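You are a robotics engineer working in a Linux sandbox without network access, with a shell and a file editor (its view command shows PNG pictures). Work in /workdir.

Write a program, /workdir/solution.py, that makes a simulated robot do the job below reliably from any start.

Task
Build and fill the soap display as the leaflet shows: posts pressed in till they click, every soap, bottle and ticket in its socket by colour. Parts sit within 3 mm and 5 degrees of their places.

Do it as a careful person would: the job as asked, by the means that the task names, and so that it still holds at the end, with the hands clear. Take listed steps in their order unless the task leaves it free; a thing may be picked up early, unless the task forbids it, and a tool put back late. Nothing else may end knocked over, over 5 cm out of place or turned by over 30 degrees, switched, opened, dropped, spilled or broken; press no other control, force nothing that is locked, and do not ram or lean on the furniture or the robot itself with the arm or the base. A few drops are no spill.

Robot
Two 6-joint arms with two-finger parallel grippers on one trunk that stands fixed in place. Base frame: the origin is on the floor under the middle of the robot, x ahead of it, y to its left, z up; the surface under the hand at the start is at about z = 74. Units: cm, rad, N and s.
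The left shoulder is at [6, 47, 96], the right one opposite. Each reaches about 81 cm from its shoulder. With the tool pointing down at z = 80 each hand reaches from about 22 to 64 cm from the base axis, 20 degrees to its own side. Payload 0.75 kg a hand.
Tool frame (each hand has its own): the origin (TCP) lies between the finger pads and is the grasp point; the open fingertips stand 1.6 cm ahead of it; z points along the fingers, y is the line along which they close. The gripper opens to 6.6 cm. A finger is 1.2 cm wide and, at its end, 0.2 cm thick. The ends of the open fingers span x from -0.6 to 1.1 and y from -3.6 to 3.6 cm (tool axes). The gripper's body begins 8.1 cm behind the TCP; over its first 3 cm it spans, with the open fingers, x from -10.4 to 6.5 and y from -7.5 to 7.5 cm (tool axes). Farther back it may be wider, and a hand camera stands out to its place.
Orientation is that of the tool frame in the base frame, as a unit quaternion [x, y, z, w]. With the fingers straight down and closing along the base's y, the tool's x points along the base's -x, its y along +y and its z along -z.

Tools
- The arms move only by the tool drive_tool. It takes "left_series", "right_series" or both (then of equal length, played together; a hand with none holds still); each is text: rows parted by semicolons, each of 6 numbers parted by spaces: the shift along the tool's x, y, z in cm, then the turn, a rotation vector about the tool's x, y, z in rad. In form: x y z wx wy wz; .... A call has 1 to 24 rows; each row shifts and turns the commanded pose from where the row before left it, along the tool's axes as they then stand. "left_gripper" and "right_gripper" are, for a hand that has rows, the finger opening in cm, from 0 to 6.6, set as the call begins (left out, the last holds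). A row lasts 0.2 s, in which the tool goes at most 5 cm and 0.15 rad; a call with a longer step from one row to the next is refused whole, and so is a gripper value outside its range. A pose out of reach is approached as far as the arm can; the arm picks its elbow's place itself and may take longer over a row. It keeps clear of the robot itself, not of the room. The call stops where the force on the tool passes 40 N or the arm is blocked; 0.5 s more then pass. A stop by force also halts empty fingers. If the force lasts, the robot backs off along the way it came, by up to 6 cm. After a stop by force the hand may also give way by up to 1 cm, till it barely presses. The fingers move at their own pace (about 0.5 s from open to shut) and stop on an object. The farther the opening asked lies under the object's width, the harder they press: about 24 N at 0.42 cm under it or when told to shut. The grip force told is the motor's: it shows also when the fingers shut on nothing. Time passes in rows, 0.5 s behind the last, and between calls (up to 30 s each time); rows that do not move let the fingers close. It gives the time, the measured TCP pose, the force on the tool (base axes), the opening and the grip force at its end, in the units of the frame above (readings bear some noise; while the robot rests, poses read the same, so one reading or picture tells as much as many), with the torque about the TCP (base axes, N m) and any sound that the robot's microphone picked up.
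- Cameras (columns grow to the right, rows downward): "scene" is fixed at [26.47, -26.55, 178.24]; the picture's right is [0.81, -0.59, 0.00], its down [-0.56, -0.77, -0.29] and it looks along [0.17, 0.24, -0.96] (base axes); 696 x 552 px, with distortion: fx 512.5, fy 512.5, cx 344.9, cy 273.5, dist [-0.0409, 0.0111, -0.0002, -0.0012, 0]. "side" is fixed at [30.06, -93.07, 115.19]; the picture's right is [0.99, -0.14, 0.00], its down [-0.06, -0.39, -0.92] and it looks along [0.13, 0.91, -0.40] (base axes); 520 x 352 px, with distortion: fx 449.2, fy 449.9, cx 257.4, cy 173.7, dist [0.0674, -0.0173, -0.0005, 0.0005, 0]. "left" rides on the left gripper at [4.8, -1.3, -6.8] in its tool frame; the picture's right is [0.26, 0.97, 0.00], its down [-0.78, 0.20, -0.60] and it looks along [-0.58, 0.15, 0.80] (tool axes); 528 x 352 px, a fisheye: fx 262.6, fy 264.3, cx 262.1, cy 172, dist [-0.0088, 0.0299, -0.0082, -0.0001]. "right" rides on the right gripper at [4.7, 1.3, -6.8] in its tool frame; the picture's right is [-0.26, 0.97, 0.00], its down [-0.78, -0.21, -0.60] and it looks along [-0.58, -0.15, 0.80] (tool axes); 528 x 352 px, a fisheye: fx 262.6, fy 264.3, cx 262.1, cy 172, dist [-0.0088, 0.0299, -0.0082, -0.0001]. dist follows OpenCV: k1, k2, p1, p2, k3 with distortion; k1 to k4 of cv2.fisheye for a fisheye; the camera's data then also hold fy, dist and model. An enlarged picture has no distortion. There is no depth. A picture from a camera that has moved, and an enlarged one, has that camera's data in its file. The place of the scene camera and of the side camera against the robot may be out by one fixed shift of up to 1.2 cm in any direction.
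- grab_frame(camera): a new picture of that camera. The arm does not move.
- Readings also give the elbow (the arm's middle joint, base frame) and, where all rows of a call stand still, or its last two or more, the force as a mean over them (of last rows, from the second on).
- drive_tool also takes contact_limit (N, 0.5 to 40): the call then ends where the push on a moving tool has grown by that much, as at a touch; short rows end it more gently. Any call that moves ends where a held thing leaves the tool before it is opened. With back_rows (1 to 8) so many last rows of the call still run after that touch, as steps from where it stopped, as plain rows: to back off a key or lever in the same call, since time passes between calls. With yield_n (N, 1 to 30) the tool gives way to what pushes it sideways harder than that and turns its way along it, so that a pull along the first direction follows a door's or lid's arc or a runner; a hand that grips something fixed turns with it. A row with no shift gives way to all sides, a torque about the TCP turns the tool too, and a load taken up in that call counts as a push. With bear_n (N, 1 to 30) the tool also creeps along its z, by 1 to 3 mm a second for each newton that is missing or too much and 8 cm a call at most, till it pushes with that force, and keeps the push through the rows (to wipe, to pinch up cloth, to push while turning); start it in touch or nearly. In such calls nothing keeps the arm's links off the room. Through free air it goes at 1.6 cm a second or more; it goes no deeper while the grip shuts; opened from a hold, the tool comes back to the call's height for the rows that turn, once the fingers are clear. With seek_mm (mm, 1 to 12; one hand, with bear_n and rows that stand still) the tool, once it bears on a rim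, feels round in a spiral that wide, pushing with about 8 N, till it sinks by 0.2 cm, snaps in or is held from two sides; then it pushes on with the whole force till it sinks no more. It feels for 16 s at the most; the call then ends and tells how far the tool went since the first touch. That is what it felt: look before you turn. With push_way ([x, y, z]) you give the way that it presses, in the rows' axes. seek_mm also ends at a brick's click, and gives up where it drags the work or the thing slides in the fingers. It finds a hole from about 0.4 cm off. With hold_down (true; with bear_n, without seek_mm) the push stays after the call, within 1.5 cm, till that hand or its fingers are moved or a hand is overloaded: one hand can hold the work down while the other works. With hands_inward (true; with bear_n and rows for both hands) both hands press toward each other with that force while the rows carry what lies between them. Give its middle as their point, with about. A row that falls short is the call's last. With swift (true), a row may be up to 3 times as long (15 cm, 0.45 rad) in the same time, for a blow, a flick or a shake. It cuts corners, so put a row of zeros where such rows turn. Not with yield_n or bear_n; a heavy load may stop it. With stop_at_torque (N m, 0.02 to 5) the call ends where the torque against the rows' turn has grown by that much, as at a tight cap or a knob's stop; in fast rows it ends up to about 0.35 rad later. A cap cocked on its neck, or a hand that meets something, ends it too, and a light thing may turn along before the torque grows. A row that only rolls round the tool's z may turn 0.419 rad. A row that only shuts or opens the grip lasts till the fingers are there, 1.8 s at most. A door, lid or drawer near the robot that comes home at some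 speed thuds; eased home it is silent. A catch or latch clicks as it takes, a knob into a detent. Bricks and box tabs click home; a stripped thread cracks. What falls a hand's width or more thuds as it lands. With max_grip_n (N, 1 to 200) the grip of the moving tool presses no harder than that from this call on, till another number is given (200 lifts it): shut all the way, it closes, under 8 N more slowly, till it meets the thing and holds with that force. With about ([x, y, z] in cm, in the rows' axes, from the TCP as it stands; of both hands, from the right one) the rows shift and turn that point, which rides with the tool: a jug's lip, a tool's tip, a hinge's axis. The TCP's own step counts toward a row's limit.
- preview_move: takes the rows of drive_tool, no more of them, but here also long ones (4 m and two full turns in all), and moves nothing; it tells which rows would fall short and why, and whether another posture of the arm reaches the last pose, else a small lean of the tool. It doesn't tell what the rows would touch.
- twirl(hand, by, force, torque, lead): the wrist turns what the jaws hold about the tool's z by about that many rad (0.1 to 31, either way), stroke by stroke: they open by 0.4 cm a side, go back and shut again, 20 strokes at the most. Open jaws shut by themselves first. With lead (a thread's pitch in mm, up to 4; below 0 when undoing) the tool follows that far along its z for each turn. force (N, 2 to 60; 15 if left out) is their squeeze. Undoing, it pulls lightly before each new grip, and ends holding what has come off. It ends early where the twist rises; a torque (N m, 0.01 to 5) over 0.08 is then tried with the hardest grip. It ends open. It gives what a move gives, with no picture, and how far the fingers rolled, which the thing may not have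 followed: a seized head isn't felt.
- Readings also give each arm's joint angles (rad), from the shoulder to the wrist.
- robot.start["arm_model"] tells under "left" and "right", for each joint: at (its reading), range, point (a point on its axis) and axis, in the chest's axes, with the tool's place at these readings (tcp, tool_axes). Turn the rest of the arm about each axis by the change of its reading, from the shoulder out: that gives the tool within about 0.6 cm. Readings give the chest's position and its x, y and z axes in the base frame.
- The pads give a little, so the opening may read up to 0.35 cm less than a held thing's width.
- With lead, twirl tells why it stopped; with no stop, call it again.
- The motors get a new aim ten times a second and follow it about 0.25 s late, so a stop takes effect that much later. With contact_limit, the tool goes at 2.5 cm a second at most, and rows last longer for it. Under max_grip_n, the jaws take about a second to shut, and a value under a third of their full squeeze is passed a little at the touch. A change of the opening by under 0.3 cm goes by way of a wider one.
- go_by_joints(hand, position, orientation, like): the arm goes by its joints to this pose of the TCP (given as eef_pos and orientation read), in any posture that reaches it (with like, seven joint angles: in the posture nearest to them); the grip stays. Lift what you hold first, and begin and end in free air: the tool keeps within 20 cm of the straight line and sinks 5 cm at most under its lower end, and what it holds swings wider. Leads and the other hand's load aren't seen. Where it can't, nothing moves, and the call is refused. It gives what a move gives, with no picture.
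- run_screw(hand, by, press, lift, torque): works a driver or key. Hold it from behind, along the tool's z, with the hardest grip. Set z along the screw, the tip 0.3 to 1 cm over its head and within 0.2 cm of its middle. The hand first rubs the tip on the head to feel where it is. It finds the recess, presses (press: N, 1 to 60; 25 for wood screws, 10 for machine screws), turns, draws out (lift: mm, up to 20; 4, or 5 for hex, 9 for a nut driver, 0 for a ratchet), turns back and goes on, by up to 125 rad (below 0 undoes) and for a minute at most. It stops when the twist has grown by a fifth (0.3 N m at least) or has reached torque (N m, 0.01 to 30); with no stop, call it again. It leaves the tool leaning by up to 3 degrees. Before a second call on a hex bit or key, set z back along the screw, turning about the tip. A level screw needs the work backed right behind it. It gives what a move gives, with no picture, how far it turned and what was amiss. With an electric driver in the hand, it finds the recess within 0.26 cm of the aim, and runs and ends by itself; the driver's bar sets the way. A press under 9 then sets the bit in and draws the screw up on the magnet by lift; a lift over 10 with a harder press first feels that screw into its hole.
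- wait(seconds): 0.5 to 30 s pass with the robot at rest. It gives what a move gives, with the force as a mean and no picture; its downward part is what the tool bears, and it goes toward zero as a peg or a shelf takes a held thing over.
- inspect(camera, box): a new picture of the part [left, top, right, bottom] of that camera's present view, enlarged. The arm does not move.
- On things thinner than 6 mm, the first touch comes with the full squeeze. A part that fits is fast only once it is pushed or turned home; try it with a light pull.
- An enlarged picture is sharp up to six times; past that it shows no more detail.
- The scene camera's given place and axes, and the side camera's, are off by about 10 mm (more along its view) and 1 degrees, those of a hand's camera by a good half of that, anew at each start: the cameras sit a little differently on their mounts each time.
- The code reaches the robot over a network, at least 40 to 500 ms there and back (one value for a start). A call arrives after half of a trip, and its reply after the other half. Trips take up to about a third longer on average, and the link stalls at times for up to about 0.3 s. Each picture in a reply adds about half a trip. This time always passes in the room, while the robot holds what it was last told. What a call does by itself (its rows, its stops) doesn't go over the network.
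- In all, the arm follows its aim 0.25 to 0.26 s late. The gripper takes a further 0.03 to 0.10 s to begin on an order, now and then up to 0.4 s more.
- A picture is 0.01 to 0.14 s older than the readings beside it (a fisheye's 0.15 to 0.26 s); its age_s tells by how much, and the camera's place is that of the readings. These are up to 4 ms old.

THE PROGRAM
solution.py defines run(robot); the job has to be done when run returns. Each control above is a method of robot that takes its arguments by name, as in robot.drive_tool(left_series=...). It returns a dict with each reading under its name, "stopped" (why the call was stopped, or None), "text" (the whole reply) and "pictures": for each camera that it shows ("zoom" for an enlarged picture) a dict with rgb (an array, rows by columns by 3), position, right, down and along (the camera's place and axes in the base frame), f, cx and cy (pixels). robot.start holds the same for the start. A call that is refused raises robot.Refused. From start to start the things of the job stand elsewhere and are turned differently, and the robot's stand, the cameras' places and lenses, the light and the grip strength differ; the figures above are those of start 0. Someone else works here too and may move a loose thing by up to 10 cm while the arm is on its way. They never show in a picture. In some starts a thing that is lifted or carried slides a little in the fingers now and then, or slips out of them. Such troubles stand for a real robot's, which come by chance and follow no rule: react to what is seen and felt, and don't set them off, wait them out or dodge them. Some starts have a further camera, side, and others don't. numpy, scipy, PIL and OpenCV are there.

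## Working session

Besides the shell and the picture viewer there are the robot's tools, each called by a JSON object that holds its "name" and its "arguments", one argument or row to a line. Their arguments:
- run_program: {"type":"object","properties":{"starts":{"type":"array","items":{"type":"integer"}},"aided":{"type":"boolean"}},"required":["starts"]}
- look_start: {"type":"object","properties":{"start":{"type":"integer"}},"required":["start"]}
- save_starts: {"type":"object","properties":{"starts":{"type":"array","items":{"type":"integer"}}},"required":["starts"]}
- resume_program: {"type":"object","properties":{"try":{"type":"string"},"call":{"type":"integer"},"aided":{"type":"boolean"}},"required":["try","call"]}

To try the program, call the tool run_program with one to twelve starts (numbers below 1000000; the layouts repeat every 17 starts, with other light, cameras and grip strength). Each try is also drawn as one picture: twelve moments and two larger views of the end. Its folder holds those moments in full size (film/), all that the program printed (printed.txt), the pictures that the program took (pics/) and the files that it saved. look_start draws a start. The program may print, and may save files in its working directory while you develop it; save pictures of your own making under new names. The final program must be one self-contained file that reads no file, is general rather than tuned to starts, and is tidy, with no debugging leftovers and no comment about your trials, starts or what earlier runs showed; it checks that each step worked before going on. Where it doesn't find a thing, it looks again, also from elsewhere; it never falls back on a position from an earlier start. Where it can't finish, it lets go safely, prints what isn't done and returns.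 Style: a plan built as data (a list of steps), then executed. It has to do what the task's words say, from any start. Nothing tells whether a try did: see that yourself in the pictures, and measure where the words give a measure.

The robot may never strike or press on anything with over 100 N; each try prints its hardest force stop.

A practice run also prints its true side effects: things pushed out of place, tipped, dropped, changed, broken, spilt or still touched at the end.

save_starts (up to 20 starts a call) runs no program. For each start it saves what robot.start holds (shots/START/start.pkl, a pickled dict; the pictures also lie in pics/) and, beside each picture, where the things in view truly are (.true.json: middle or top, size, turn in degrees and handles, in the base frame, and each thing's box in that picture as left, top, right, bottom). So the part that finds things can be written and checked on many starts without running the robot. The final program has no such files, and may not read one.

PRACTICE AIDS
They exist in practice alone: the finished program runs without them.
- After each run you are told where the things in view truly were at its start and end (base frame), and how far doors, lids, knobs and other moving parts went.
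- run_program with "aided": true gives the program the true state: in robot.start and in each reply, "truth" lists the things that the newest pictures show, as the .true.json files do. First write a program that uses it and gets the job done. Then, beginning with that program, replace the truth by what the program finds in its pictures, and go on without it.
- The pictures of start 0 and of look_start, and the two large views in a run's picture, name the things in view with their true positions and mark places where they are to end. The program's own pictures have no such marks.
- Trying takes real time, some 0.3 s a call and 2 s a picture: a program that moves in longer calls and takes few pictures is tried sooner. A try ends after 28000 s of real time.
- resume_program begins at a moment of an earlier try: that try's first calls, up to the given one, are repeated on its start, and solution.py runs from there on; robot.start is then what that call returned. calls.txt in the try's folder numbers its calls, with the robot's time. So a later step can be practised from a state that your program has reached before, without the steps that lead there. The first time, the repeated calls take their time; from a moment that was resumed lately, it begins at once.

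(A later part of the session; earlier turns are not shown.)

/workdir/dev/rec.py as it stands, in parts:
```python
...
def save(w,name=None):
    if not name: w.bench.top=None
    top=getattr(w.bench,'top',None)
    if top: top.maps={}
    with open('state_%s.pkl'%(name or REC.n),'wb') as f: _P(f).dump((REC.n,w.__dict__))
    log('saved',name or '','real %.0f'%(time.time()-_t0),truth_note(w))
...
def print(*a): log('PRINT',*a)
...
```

View /workdir/v/a.png

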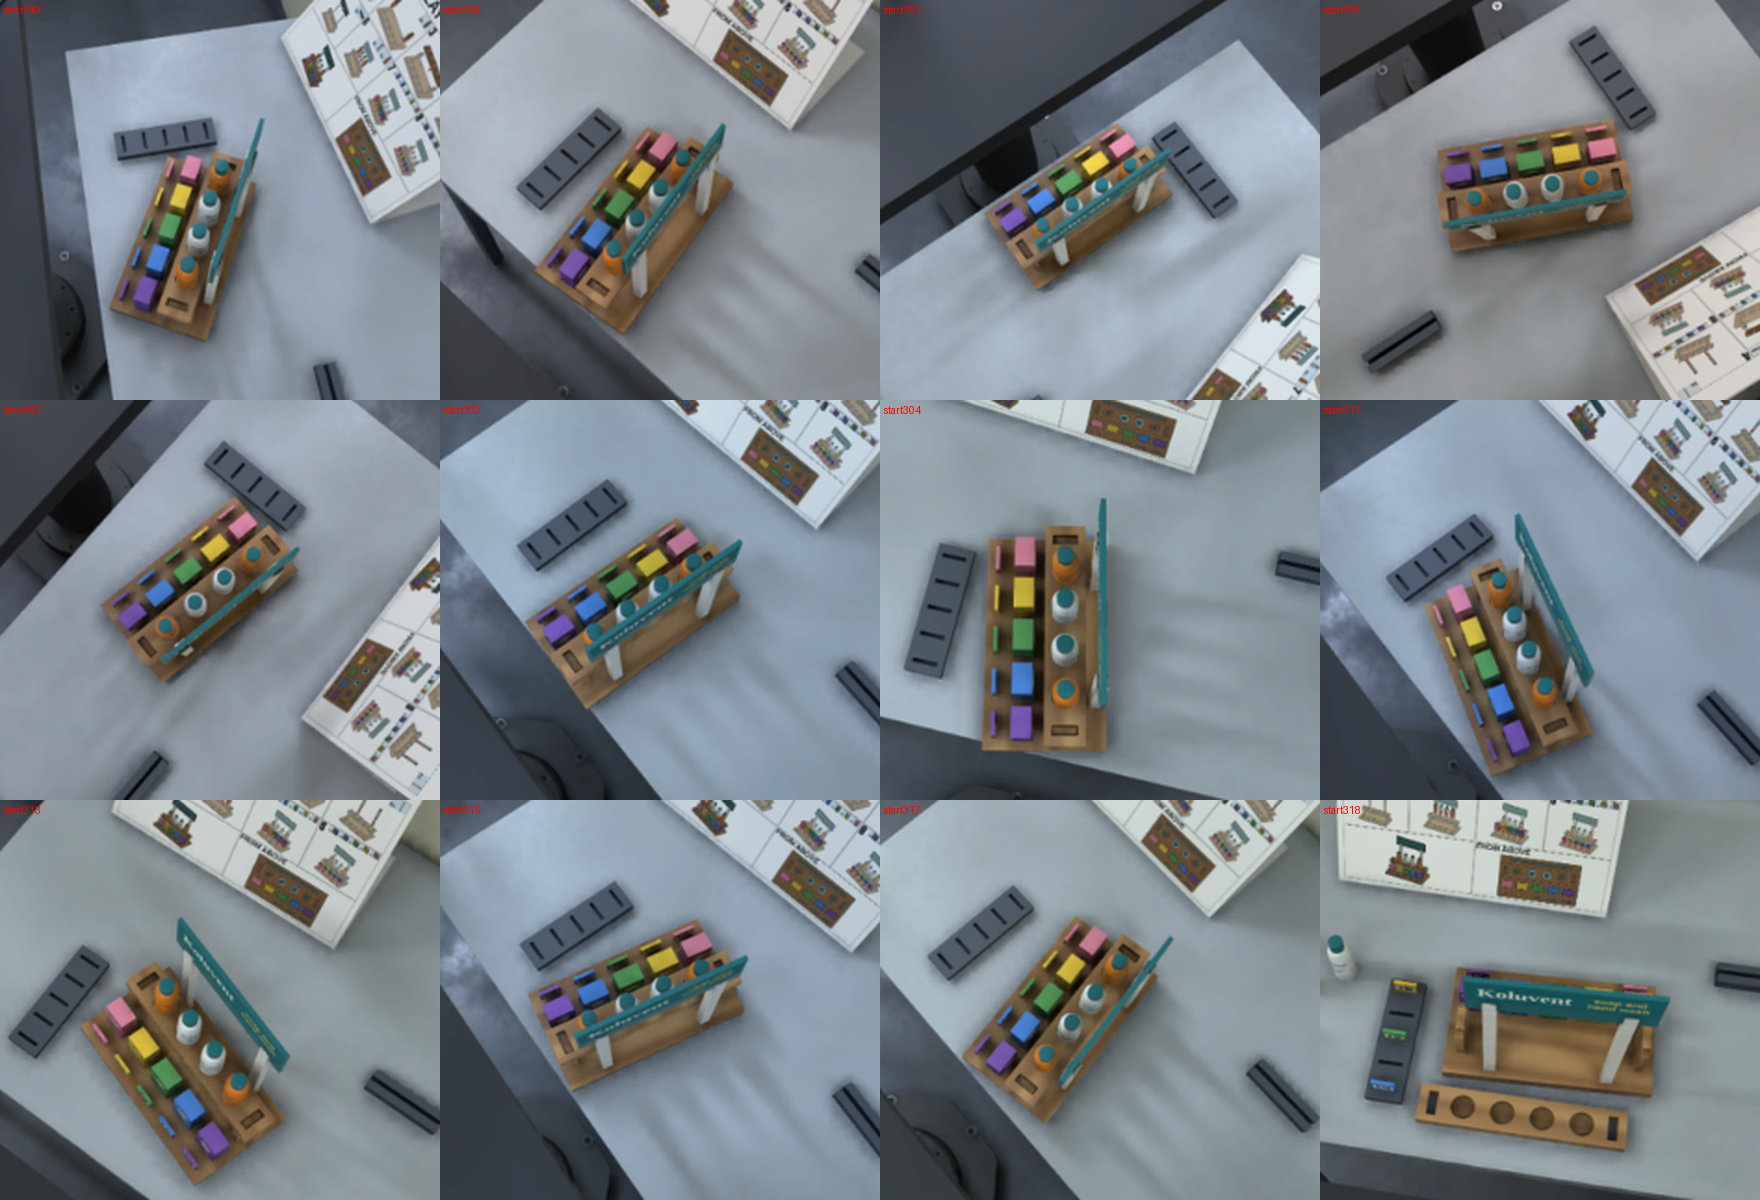

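View /workdir/runs/031_start318/film.png

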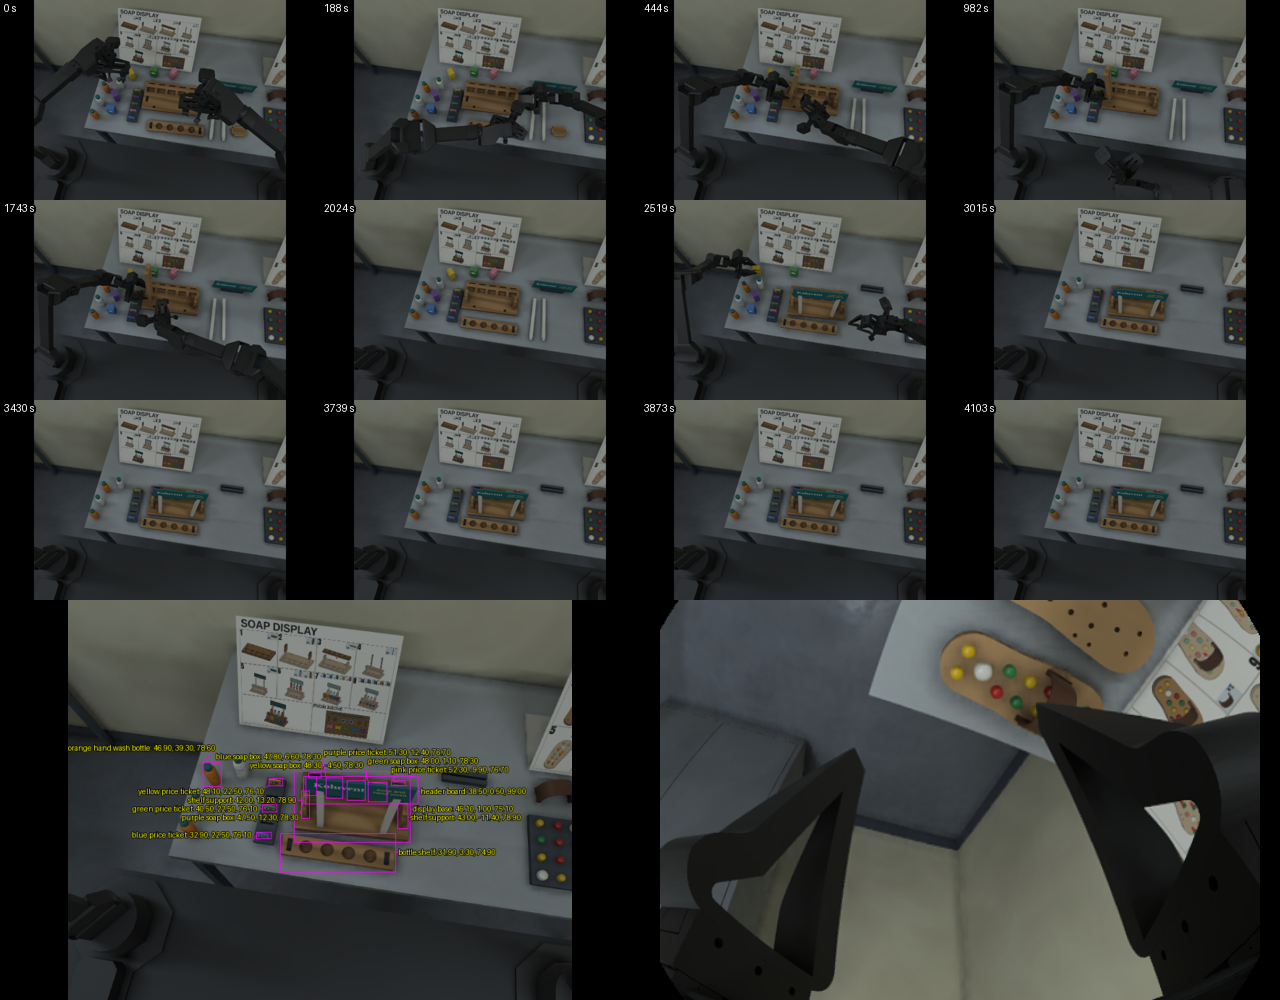

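```bash
cd /workdir; ls src dev runs/031_start318; wc -l src/*; wc -l runs/031_start318/calls.txt
```

```text
dev:
cal0.pkl
cal16.pkl
cal7.pkl
calib1.py
calib2.py
carry.py
crop
drops.py
ed.py
ends.py
exp1.py
exp_head.py
fake.py
fric.py
full.py
jq
lg
lib.py
lr
lying.py
meas.py
pl.py
plan_test.py
pt
rec.py
replay017.py
replay019.py
resim.py
routes.py
si
sim.py
sinks.py
sm
st
strip.py
survey.py
tr
vb.py
vrun.py
vshow.py

runs/031_start318:
calls.txt
film
film.png
pics
printed.txt
solution.py

src:
a_geom.py
b_kin.py
c_parts.py
d_vision.py
e_survey.py
f_arm.py
g_plan.py
h_bench.py
i_planner.py
j_work.py
k_watch.py
l_handle.py
m_job.py
   156 src/a_geom.py
   117 src/b_kin.py
   131 src/c_parts.py
   281 src/d_vision.py
   112 src/e_survey.py
   190 src/f_arm.py
   189 src/g_plan.py
   252 src/h_bench.py
   342 src/i_planner.py
   104 src/j_work.py
   214 src/k_watch.py
   195 src/l_handle.py
   124 src/m_job.py
  2407 total
3511 runs/031_start318/calls.txt
```

```bash
cd /workdir && ls runs/031_start318/film; ls runs/031_start318/pics | wc -l; ls runs/031_start318/pics | head -80 | tr '\n' ' '; python3 - <<'E'
from PIL import Image, ImageEnhance
import glob
fs=sorted(glob.glob('runs/031_start318/film/*'))
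ims=[Image.open(f).convert('RGB') for f in fs[:6]]
print([i.size for i in ims])
W,H=ims[0].size
out=Image.new('RGB',(3*600,2*480))
for k,i in enumerate(ims):
    c=i.crop((int(W*.15),int(H*.25),int(W*.9),int(H*.85))).resize((600,480),Image.LANCZOS)
    out.paste(ImageEnhance.Brightness(c).enhance(1.8),((k%3)*600,(k//3)*480))
out.save('v/b.png')
E
```

```text
00_0s.png
01_188s.png
02_444s.png
03_982s.png
04_1743s.png
05_2024s.png
06_2519s.png
07_3015s.png
08_3430s.png
09_3739s.png
10_3873s.png
11_4103s.png
2152
000_left.json 000_left.png 000_right.json 000_right.png 000_scene.json 000_scene.png 000_side.json 000_side.png 005_scene.json 005_scene.png 006_zoom.json 006_zoom.png 007_zoom.json 007_zoom.png 008_zoom.json 008_zoom.png 009_zoom.json 009_zoom.png 010_zoom.json 010_zoom.png 011_zoom.json 011_zoom.png 012_zoom.json 012_zoom.png 014_zoom.json 014_zoom.png 021_left.json 021_left.png 027_left.json 027_left.png 032_left.json 032_left.png 037_left.json 037_left.png 042_left.json 042_left.png 046_left.json 046_left.png 051_left.json 051_left.png 056_left.json 056_left.png 061_left.json 061_left.png 071_right.json 071_right.png 077_right.json 077_right.png 082_right.json 082_right.png 087_right.json 087_right.png 092_right.json 092_right.png 096_right.json 096_right.png 1000_zoom.json 1000_zoom.png 1012_left.json 1012_left.png 1014_zoom.json 1014_zoom.png 1015_zoom.json 1015_zoom.png 101_right.json 101_right.png 1026_left.json 1026_left.png 1027_zoom.json 1027_zoom.png 1028_zoom.json 1028_zoom.png 1040_left.json 1040_left.png 1041_zoom.json 1041_zoom.png 1042_zoom.json 1042_zoom.png 1051_left.json 1051_left.png [(640, 400), (640, 400), (640, 400), (640, 400), (640, 400), (640, 400)]
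```

View /workdir/v/b.png

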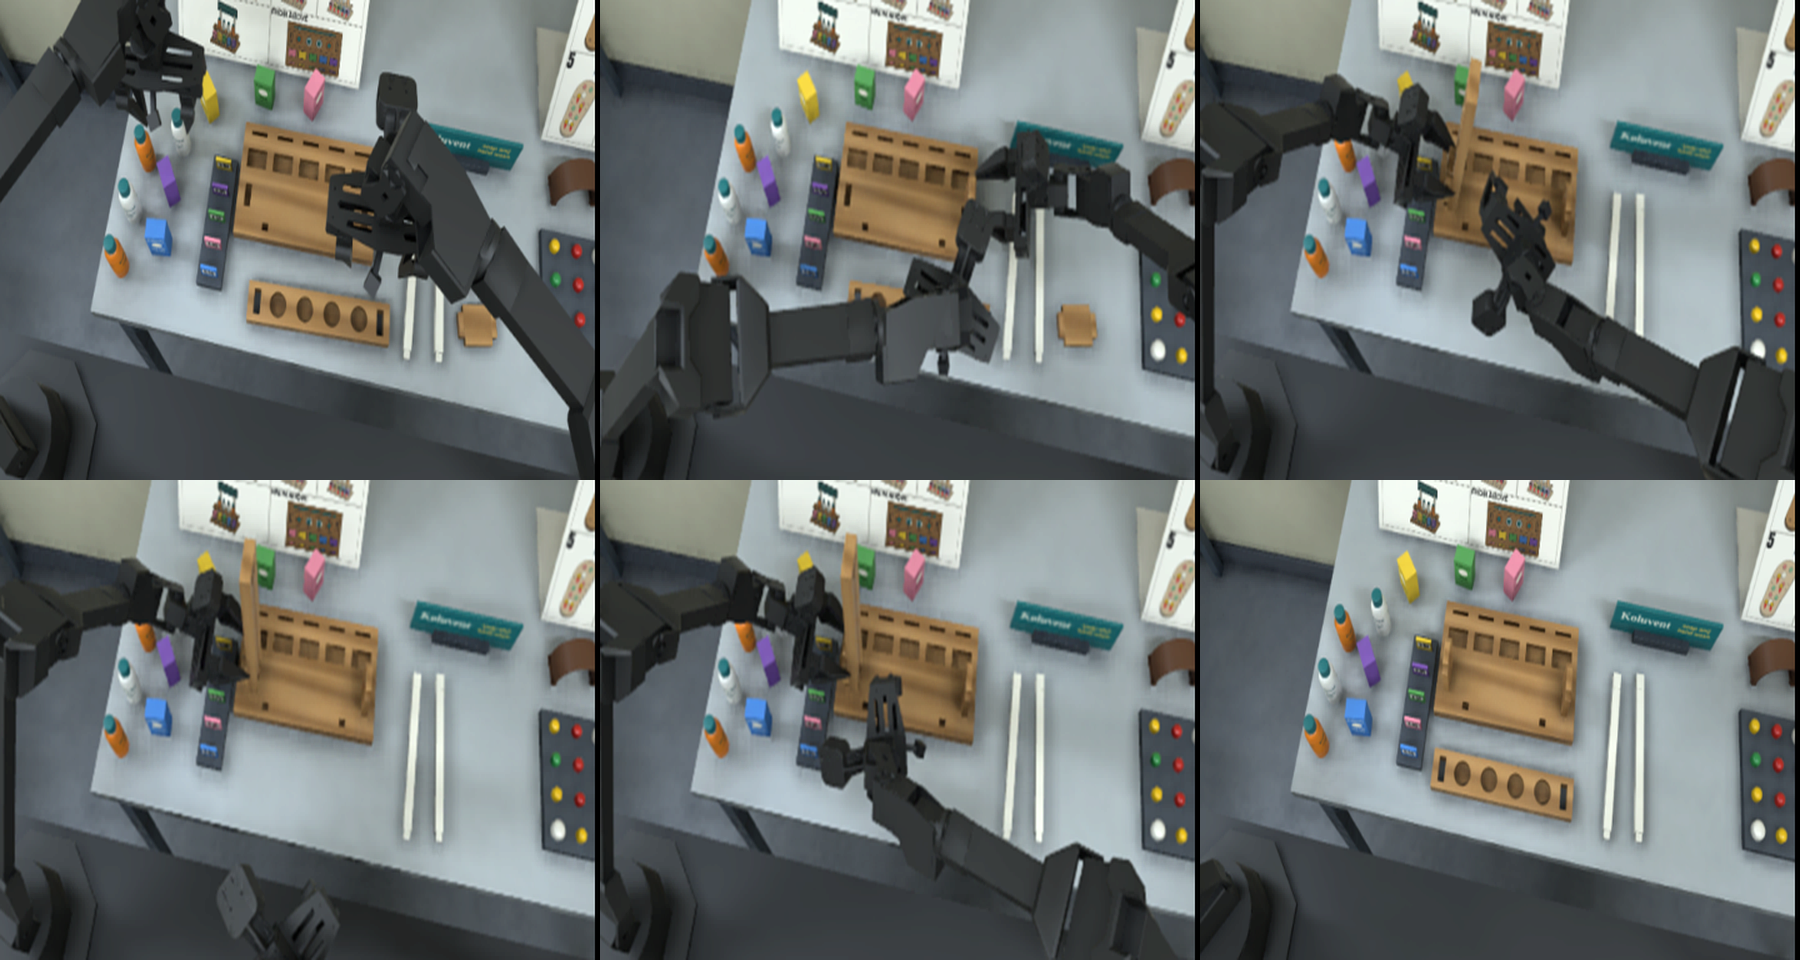

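```bash
cd /workdir && cat src/m_job.py src/l_handle.py
```

```text
# ---------------------------------------------------------------- the job

MOST_SETBACKS, MOST_ACTIONS, MOST_STROKES = 6, 40, 16  # for each step


class Job(Handler):
    def __init__(self, robot):
        super().__init__(robot)
        self.setbacks, self.actions, self.strokes = Counter(), Counter(), Counter()
        self.arranged_for = None

    def prepare(self):
        for last in (False, False, True):
            try:
                self.park()
                self.bench.survey()
                return self.calibrate()
            except Trouble as trouble:
                if last:
                    raise
                print(f"Looking again, as {trouble}.")

    def undone(self):
        done = [step for _, step in self.bench.done()]
        return [step for step in PLAN if step not in done]

    def agenda(self):
        """The steps left, without those that lack their part or their socket or have failed too often."""
        undone, agenda = self.undone(), []
        for step in undone:
            spare = len(self.planner.parts_for(step)) - sum(other[:2] == step[:2] for other in agenda)
            if spare > 0 and self.setbacks[step] < MOST_SETBACKS and self.actions[step] < MOST_ACTIONS and \
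                    all(other in agenda for other in undone if other.kind == step.into):
                agenda.append(step)
        kinds = [step.kind for step in PLAN]
        return sorted(agenda, key=lambda step: (kinds.index(step.kind), self.setbacks[step] // 2))

    def next_actions(self, agenda):
        """What to do next toward the first step: its next transfer, or whatever leads up to the base's next stroke."""
        step = agenda[0]
        stage, = [kinds for kinds in STAGES if step.kind in kinds]
        move = self.planner.next_move(step)
        if (stage != self.arranged_for or np.isinf(move.cost)) and self.strokes[step] < MOST_STROKES:
            actions = self.planner.arrangement([other for other in agenda if other.kind in stage])
            strokes = [i for i, action in enumerate(actions) if isinstance(action, Stroke)]
            self.strokes[step] += bool(strokes)
            self.arranged_for = None if strokes else stage
            if actions:
                return actions[:strokes[0] + 1] if strokes else actions
        if np.isinf(move.cost):
            raise Trouble(f"there is no way to bring the {move.thing} to its seat")
        return [move]

    def advance(self, agenda):
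        """Work toward the first step of the agenda; after any trouble, take stock."""
        step, action = agenda[0], None
        try:
            for action in self.next_actions(agenda):
                self.actions[step] += 1
                for arm in self.arms:
                    arm.sounds = ""
                (self.slide if isinstance(action, Stroke) else self.carry)(action)
                if any("thud" in arm.sounds for arm in self.arms):
                    raise Trouble("something was heard to fall")
        except Trouble as trouble:
            print(f"Taking stock, as {trouble}.")
            self.setbacks[step] += 1
            suspects = [action.thing] if isinstance(action, Transfer) else []
            if suspects:
                self.planner.shun(action.thing.kind, action.put.hold)
            elif action:
                self.planner.shun("base", action.grip.T)
            save(self, "trouble%d" % REC.n)
            self.recover(suspects)
        save(self)

    def recover(self, suspects=()):
        for last in (False, False, True):
            try:
                return self.take_stock(suspects)
            except Trouble as trouble:
                if last:
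                    raise
                print(f"Backing off, as {trouble}.")
                self.raise_hands()

    def raise_hands(self):
        for arm in self.arms:
            with contextlib.suppress(Trouble):
                if arm.tool()[2, 3] < TABLE + 30 and not arm.parked():
                    arm.move(shifted(stand_off(arm.tool()), 2 * EZ))

    def build(self):
        """Carry out the plan, then check the whole display and mend what is amiss."""
        if self.bench.missing:
            self.recover()
        for _ in range(4):
            if not self.agenda():
                break
            while self.agenda():
                self.advance(self.agenda())
            self.recover(self.bench.all("header"))

    def withdraw(self):
        for _ in range(3):
            with contextlib.suppress(Trouble):
                return self.park()
            self.raise_hands()


def run(robot):
    job = Job(robot)
    try:
        job.prepare()
        job.build()
    except Exception as error:
        print(f"Giving up: {error}")
    job.withdraw()
    for step in job.undone():
        print(f"Not done: the {step.paint} {step.kind} is not in its place.")
    if not job.undone():
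        print("The display is built and filled.")


# ---------------------------------------------------------------- taking, seating and sliding

# how a part may have moved in the fingers: by how much it sank, and the spread of its shift and of its turn
SLIPS = ((0, 0.15, 0.03), (0.7, 0.8, 0.12), (1.6, 0.8, 0.3), (3.2, 0.8, 0.12))


def pinched(in_hand, hold):
    """A part's pose in the hand, centred between the fingers and flat against them as in a hold."""
    slip = gap(np.eye(4), pose(-PAD) @ in_hand @ hold @ pose(PAD)) * (1, 0, 1, 0, 1, 0)
    return nudged(pose(PAD), slip) @ pose(-PAD) @ inv(hold)


class Handler(Watcher):
    def opening_round(self, thing, T, width):
        """How far the fingers may open round a thing, at the tool pose T, without touching its neighbours."""
        neighbours = stacked(self.bench.standing(but=[thing]))
        openings = width + np.linspace(SPREAD_TO_TAKE, SPREAD_TO_LEAVE, 4)
        rooms = [clearance(T @ local, halves, neighbours) for local, halves in map(stacked, map(finger_boxes, openings))]
        return next(opening for opening, room in zip(openings, rooms) if room > min(0.2, max(rooms) - 0.05))

    def reach_for(self, arm, thing, hold, q, width):
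        """Bring the fingers round a thing and shut them."""
        self.travel(arm, arm.chain.nearest(stand_off(thing.T @ hold), q), opening=self.opening_round(thing, thing.T @ hold, width))
        self.sight(arm, thing)
        flat = np.ptp(thing.corners()[:, 2]) < 0.8  # then the fingertips have to touch down beside it
        T = shifted(thing.T @ hold, -0.15 * flat * EZ)
        try:
            arm.glide(line(arm.tool(), stand_off(T, 0), 1.0) + [stand_off(T, 0)] + line(stand_off(T, 0), T, 0.6))
            arm.settle(T, 0.25)
            if norm(gap(arm.tool(), T)[:3]) > 0.45:
                raise Trouble(f"the fingers do not get round the {thing}")
            arm.grip(0)
            log("  shut", gap(arm.tool(), T)[:3].round(2), arm.opening, width)
            if not max(width - 0.55, 0.1) < arm.opening < width + 0.3:
                raise Trouble(f"the fingers did not close on the {thing} as they should")
        except Trouble:
            self.let_go(arm, thing)
            raise

    def let_go(self, arm, thing):
        T, arm.held = arm.tool(), None
        arm.grip(self.opening_round(thing, T, arm.opening + 0.2))
        arm.glide(line(T, stand_off(T, 0), 0.6) + line(stand_off(T, 0), stand_off(T), 1.0), rest=False)

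    def gauge(self, move):
        """Find how the part lies in the hand, and where it is to go."""
        arm, thing = move.arm, move.thing
        views = self.views_of(thing, arm)
        was = arm.in_hand  #dev
        taken, thing.T = (arm.tool() @ pinched(T, move.put.hold) for T in (arm.as_taken, arm.in_hand))
        pad, half = arm.tool() @ pose(PAD), thing.shape.blocks[0][1]
        slips = [(taken, *SLIPS[0][1:])] + [(shifted(thing.T, -drop * EZ), shift, turn) for drop, shift, turn in SLIPS
                                            if drop < max(thing.corners()[:, 2].max() - pad[2, 3], 1)]
        if half.max() > 9:
            slips += [(shifted(thing.T, far * thing.T[:3, half.argmax()]), 0.8, 0.06) for far in (2, -2, 4.5, -4.5)]
        guesses = [(T, spread([shift, 0.05, shift], [0.015, turn, 0.015], pad, T[:3, 3])) for T, shift, turn in slips]
        if move.step:
            sighting = self.measure(views, thing, guesses, move.step)
        else:
            share = self.bench.locate(views, thing, self.likeliest(views, thing, guesses)[1])
            sighting = Sighting(thing.T, move.goal, share)
        if sighting.share > 0.3:
            arm.in_hand = inv(arm.tool()) @ sighting.T
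        thing.T = arm.tool() @ arm.in_hand
        log("  gauge", sighting.share, "pad", apply(inv(arm.in_hand), PAD).round(2), "turn", gap(was, arm.in_hand)[3:].round(2),
            "off", gap(np.eye(4), inv(sighting.seat) @ thing.T).round(2), arm.opening)
        return sighting

    def hover(self, arm, T, bias):
        """Lower the part to a pose till the readings put it well in line; give the bias that its commands need."""
        for again in range(5):
            arm.glide([nudged(shifted(T, height * EZ), bias) @ inv(arm.in_hand) for height in (0.7, 0.7, 0.35, 0)], rest=False)
            off = gap(T, arm.held.T)
            log("   hover", off.round(2), arm.force.round(0))
            if norm(off[:2]) + abs(off[5]) * arm.held.shape.blocks[0][1][0] < 0.1 + 0.02 * again:
                break
            bias = np.clip(bias - 0.7 * off, -0.4, 0.4)
        return bias

    def sink(self, arm, seat, rim, bias):
        """Lower the part by short steps till it rests, pushing harder once it is below the rim; give its height."""
        push, off, kind = 0, gap(seat, arm.held.T), arm.held.kind
        trace = []  #dev
        for _ in range(int(off[2] / 0.2) + 12):
            aim, before = np.r_[0.5 * off[:2], off[2] - 0.45, 0, 0, 0], off[2]
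            if kind == "header":  # nothing guides it along its length
                aim[:3] -= seat[:3, 0] * (seat[:3, 0] @ off[:3])
            arm.glide([nudged(seat, aim + bias) @ inv(arm.in_hand)], rest=False, force=-push * EZ)
            off = gap(seat, arm.held.T)
            trace.append("%.2f %.2f %.2f %.0f|" % (*off[:3], arm.force[2]))  #dev
            inside = off[2] < rim - 0.25
            limit = 16 if inside and rim > 1 and kind == "post" else 0 if off[2] < 0.25 else 8 if inside else 4
            push += 4 * (before - off[2] < 0.12)
            if push > limit or off[2] < -1.2 or "snap" in arm.sounds:
                break
        log("   sink", *trace, arm.sounds)
        arm.glide([arm.tool()], rest=False)
        return off[2]

    def place(self, move):
        """Carry the held part over its goal and lower it, trying round about till it is felt and seen to be home."""
        arm, thing, step = move.arm, move.thing, move.step
        depth, bias, misses = step.depth if step else HOLDER_DEPTHS.get(thing.kind, 0), np.zeros(6), 0
        arm.move(shifted(arm.tool(), LIFT * EZ), 1.0, rest=False)
        self.travel(arm, arm.chain.nearest(shifted(move.goal, (depth + 2.4) * EZ) @ inv(arm.in_hand), move.put.q))
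        for attempt in range(20 if depth else 4):
            if step and attempt % 4 == 0:
                self.bring_observer(move, afresh=attempt > 0)
            seat = self.gauge(move).seat
            local, halves = stacked(hand_boxes(arm.opening))
            if step and clearance(seat @ inv(arm.in_hand) @ local, halves, stacked(self.bench.obstacles(but=[thing]))) < -0.4:
                raise Trouble(f"the {thing} has shifted too far in the fingers")
            astray = 0.08 * math.sqrt(misses) * (attempt % 4 > 0 and misses > 1)
            aim = shifted(seat, astray * about_z(2.4 * attempt)[:, 0])
            bias = self.hover(arm, shifted(aim, (depth + 0.3) * EZ), bias) if depth else bias
            height = self.sink(arm, aim, depth + 0.07 * min(misses, 3), bias)
            if "snap" in arm.sounds or height < 0.6 and not step:
                return
            misses += 1
            if height < 0.4 and thing.kind != "post":
                sighting, misses = self.gauge(move), 0
                if sighting.share > 0.3 and sits(sighting, step):
                    return
            arm.move(shifted(arm.tool(), max(depth + 1.4 - height, 1.0) * EZ), 1.0, rest=False)
        raise Trouble(f"the {thing} does not go home")

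    def put_back(self, move):
        """Return the held part to where it was taken; failing that, lower it till it rests where it is."""
        arm = move.arm
        try:
            self.place(move)
        except Trouble:
            if arm.held:
                self.sink(arm, move.thing.resting(move.thing.T[:3, :3], move.thing.middle()), 0, np.zeros(6))

    def bring_observer(self, move, *postures, afresh=False):
        arm, T = move.arm, move.goal @ move.put.hold
        at_work = [arm.chain.nearest(tool, move.put.q) for tool in (shifted(T, 2.5 * EZ), T, stand_off(T), shifted(T, 7 * EZ))]
        self.watch(self.other(arm), move.thing, move.goal, at_work + list(postures), afresh)

    def carry(self, move):
        arm, thing, step = move.arm, move.thing, move.step
        log("=== carry", thing, step and step.seat, arm, move.cost, "pad", apply(move.put.hold, PAD).round(1), "dir", move.put.hold[:3, 2].round(1))
        if step:
            self.bring_observer(move, move.take.q)
        self.reach_for(arm, thing, move.take.hold, move.take.q, move.width)
        back = move._replace(goal=thing.T @ move.take.hold @ inv(move.put.hold), put=move.take._replace(hold=move.put.hold), step=None)
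        arm.held = thing
        arm.in_hand = arm.as_taken = pinched(inv(arm.tool()) @ back.goal, move.put.hold)
        try:
            self.place(move)
        except Exception:
            log("  while placing:", sys.exc_info()[1])
            if "snap" not in arm.sounds:
                if arm.held:
                    self.put_back(back)
                raise
        finally:
            if arm.held:
                self.let_go(arm, thing)
        if step:
            self.bench.seated[thing] = pose(step.seat)
            self.bench.follow_base()
            if not self.check_seated(self.views_of(thing, arm), thing, step):
                raise Trouble(f"the {thing} does not seem to sit right")
        else:
            thing.T = thing.resting(squared_up(thing.T[:3, :3]), thing.middle(), thing.corners(move.goal)[:, 2].min())
            self.sight(arm, thing)

    def slide(self, stroke):
        """Grip a wall of the base and draw it along a path."""
        arm, base, grip = stroke.arm, self.bench.base, stroke.grip
        log("=== slide", arm, apply(grip.T, PAD).round(1), gap(stroke.path[0], stroke.path[-1])[[0, 1, 5]])
        self.park(self.other(arm))
        self.reach_for(arm, base, grip.T, stroke.q, grip.width)
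        hold, aboard = inv(base.T) @ arm.tool(), self.bench.aboard()
        try:
            arm.drag(base.T @ inv(stroke.path[0]) @ stroke.path @ hold)
            arm.glide([shifted(arm.tool(), gap(arm.tool(), base.T @ hold)[2] * EZ)])
        finally:
            R = about_z(heading((arm.tool() @ inv(hold))[:3, 0]))
            base.T = pose(np.r_[(apply(arm.tool(), PAD) - R @ apply(hold, PAD))[:2], base.T[2, 3]], R)
            self.bench.follow_base(aboard)
            self.let_go(arm, base)
        views = [arm.view(), self.bench.scene.close_up(base.corners()) or self.bench.scene.picture()]
        felt = base.T  #dev
        views[1].hidden_by = arm.boxes()
        self.bench.locate_display(views[1:], 1.0, 0.12)
        share = self.bench.locate_display(views, 0.2, 0.025)
        self.bench.follow_base(aboard)
        log("  slid: to plan", gap(stroke.path[-1], base.T)[[0, 1, 5]], "to felt", gap(felt, base.T)[[0, 1, 5]], share)
        if share < 0.45:
            raise Trouble("the base is not where the hand left it")
```

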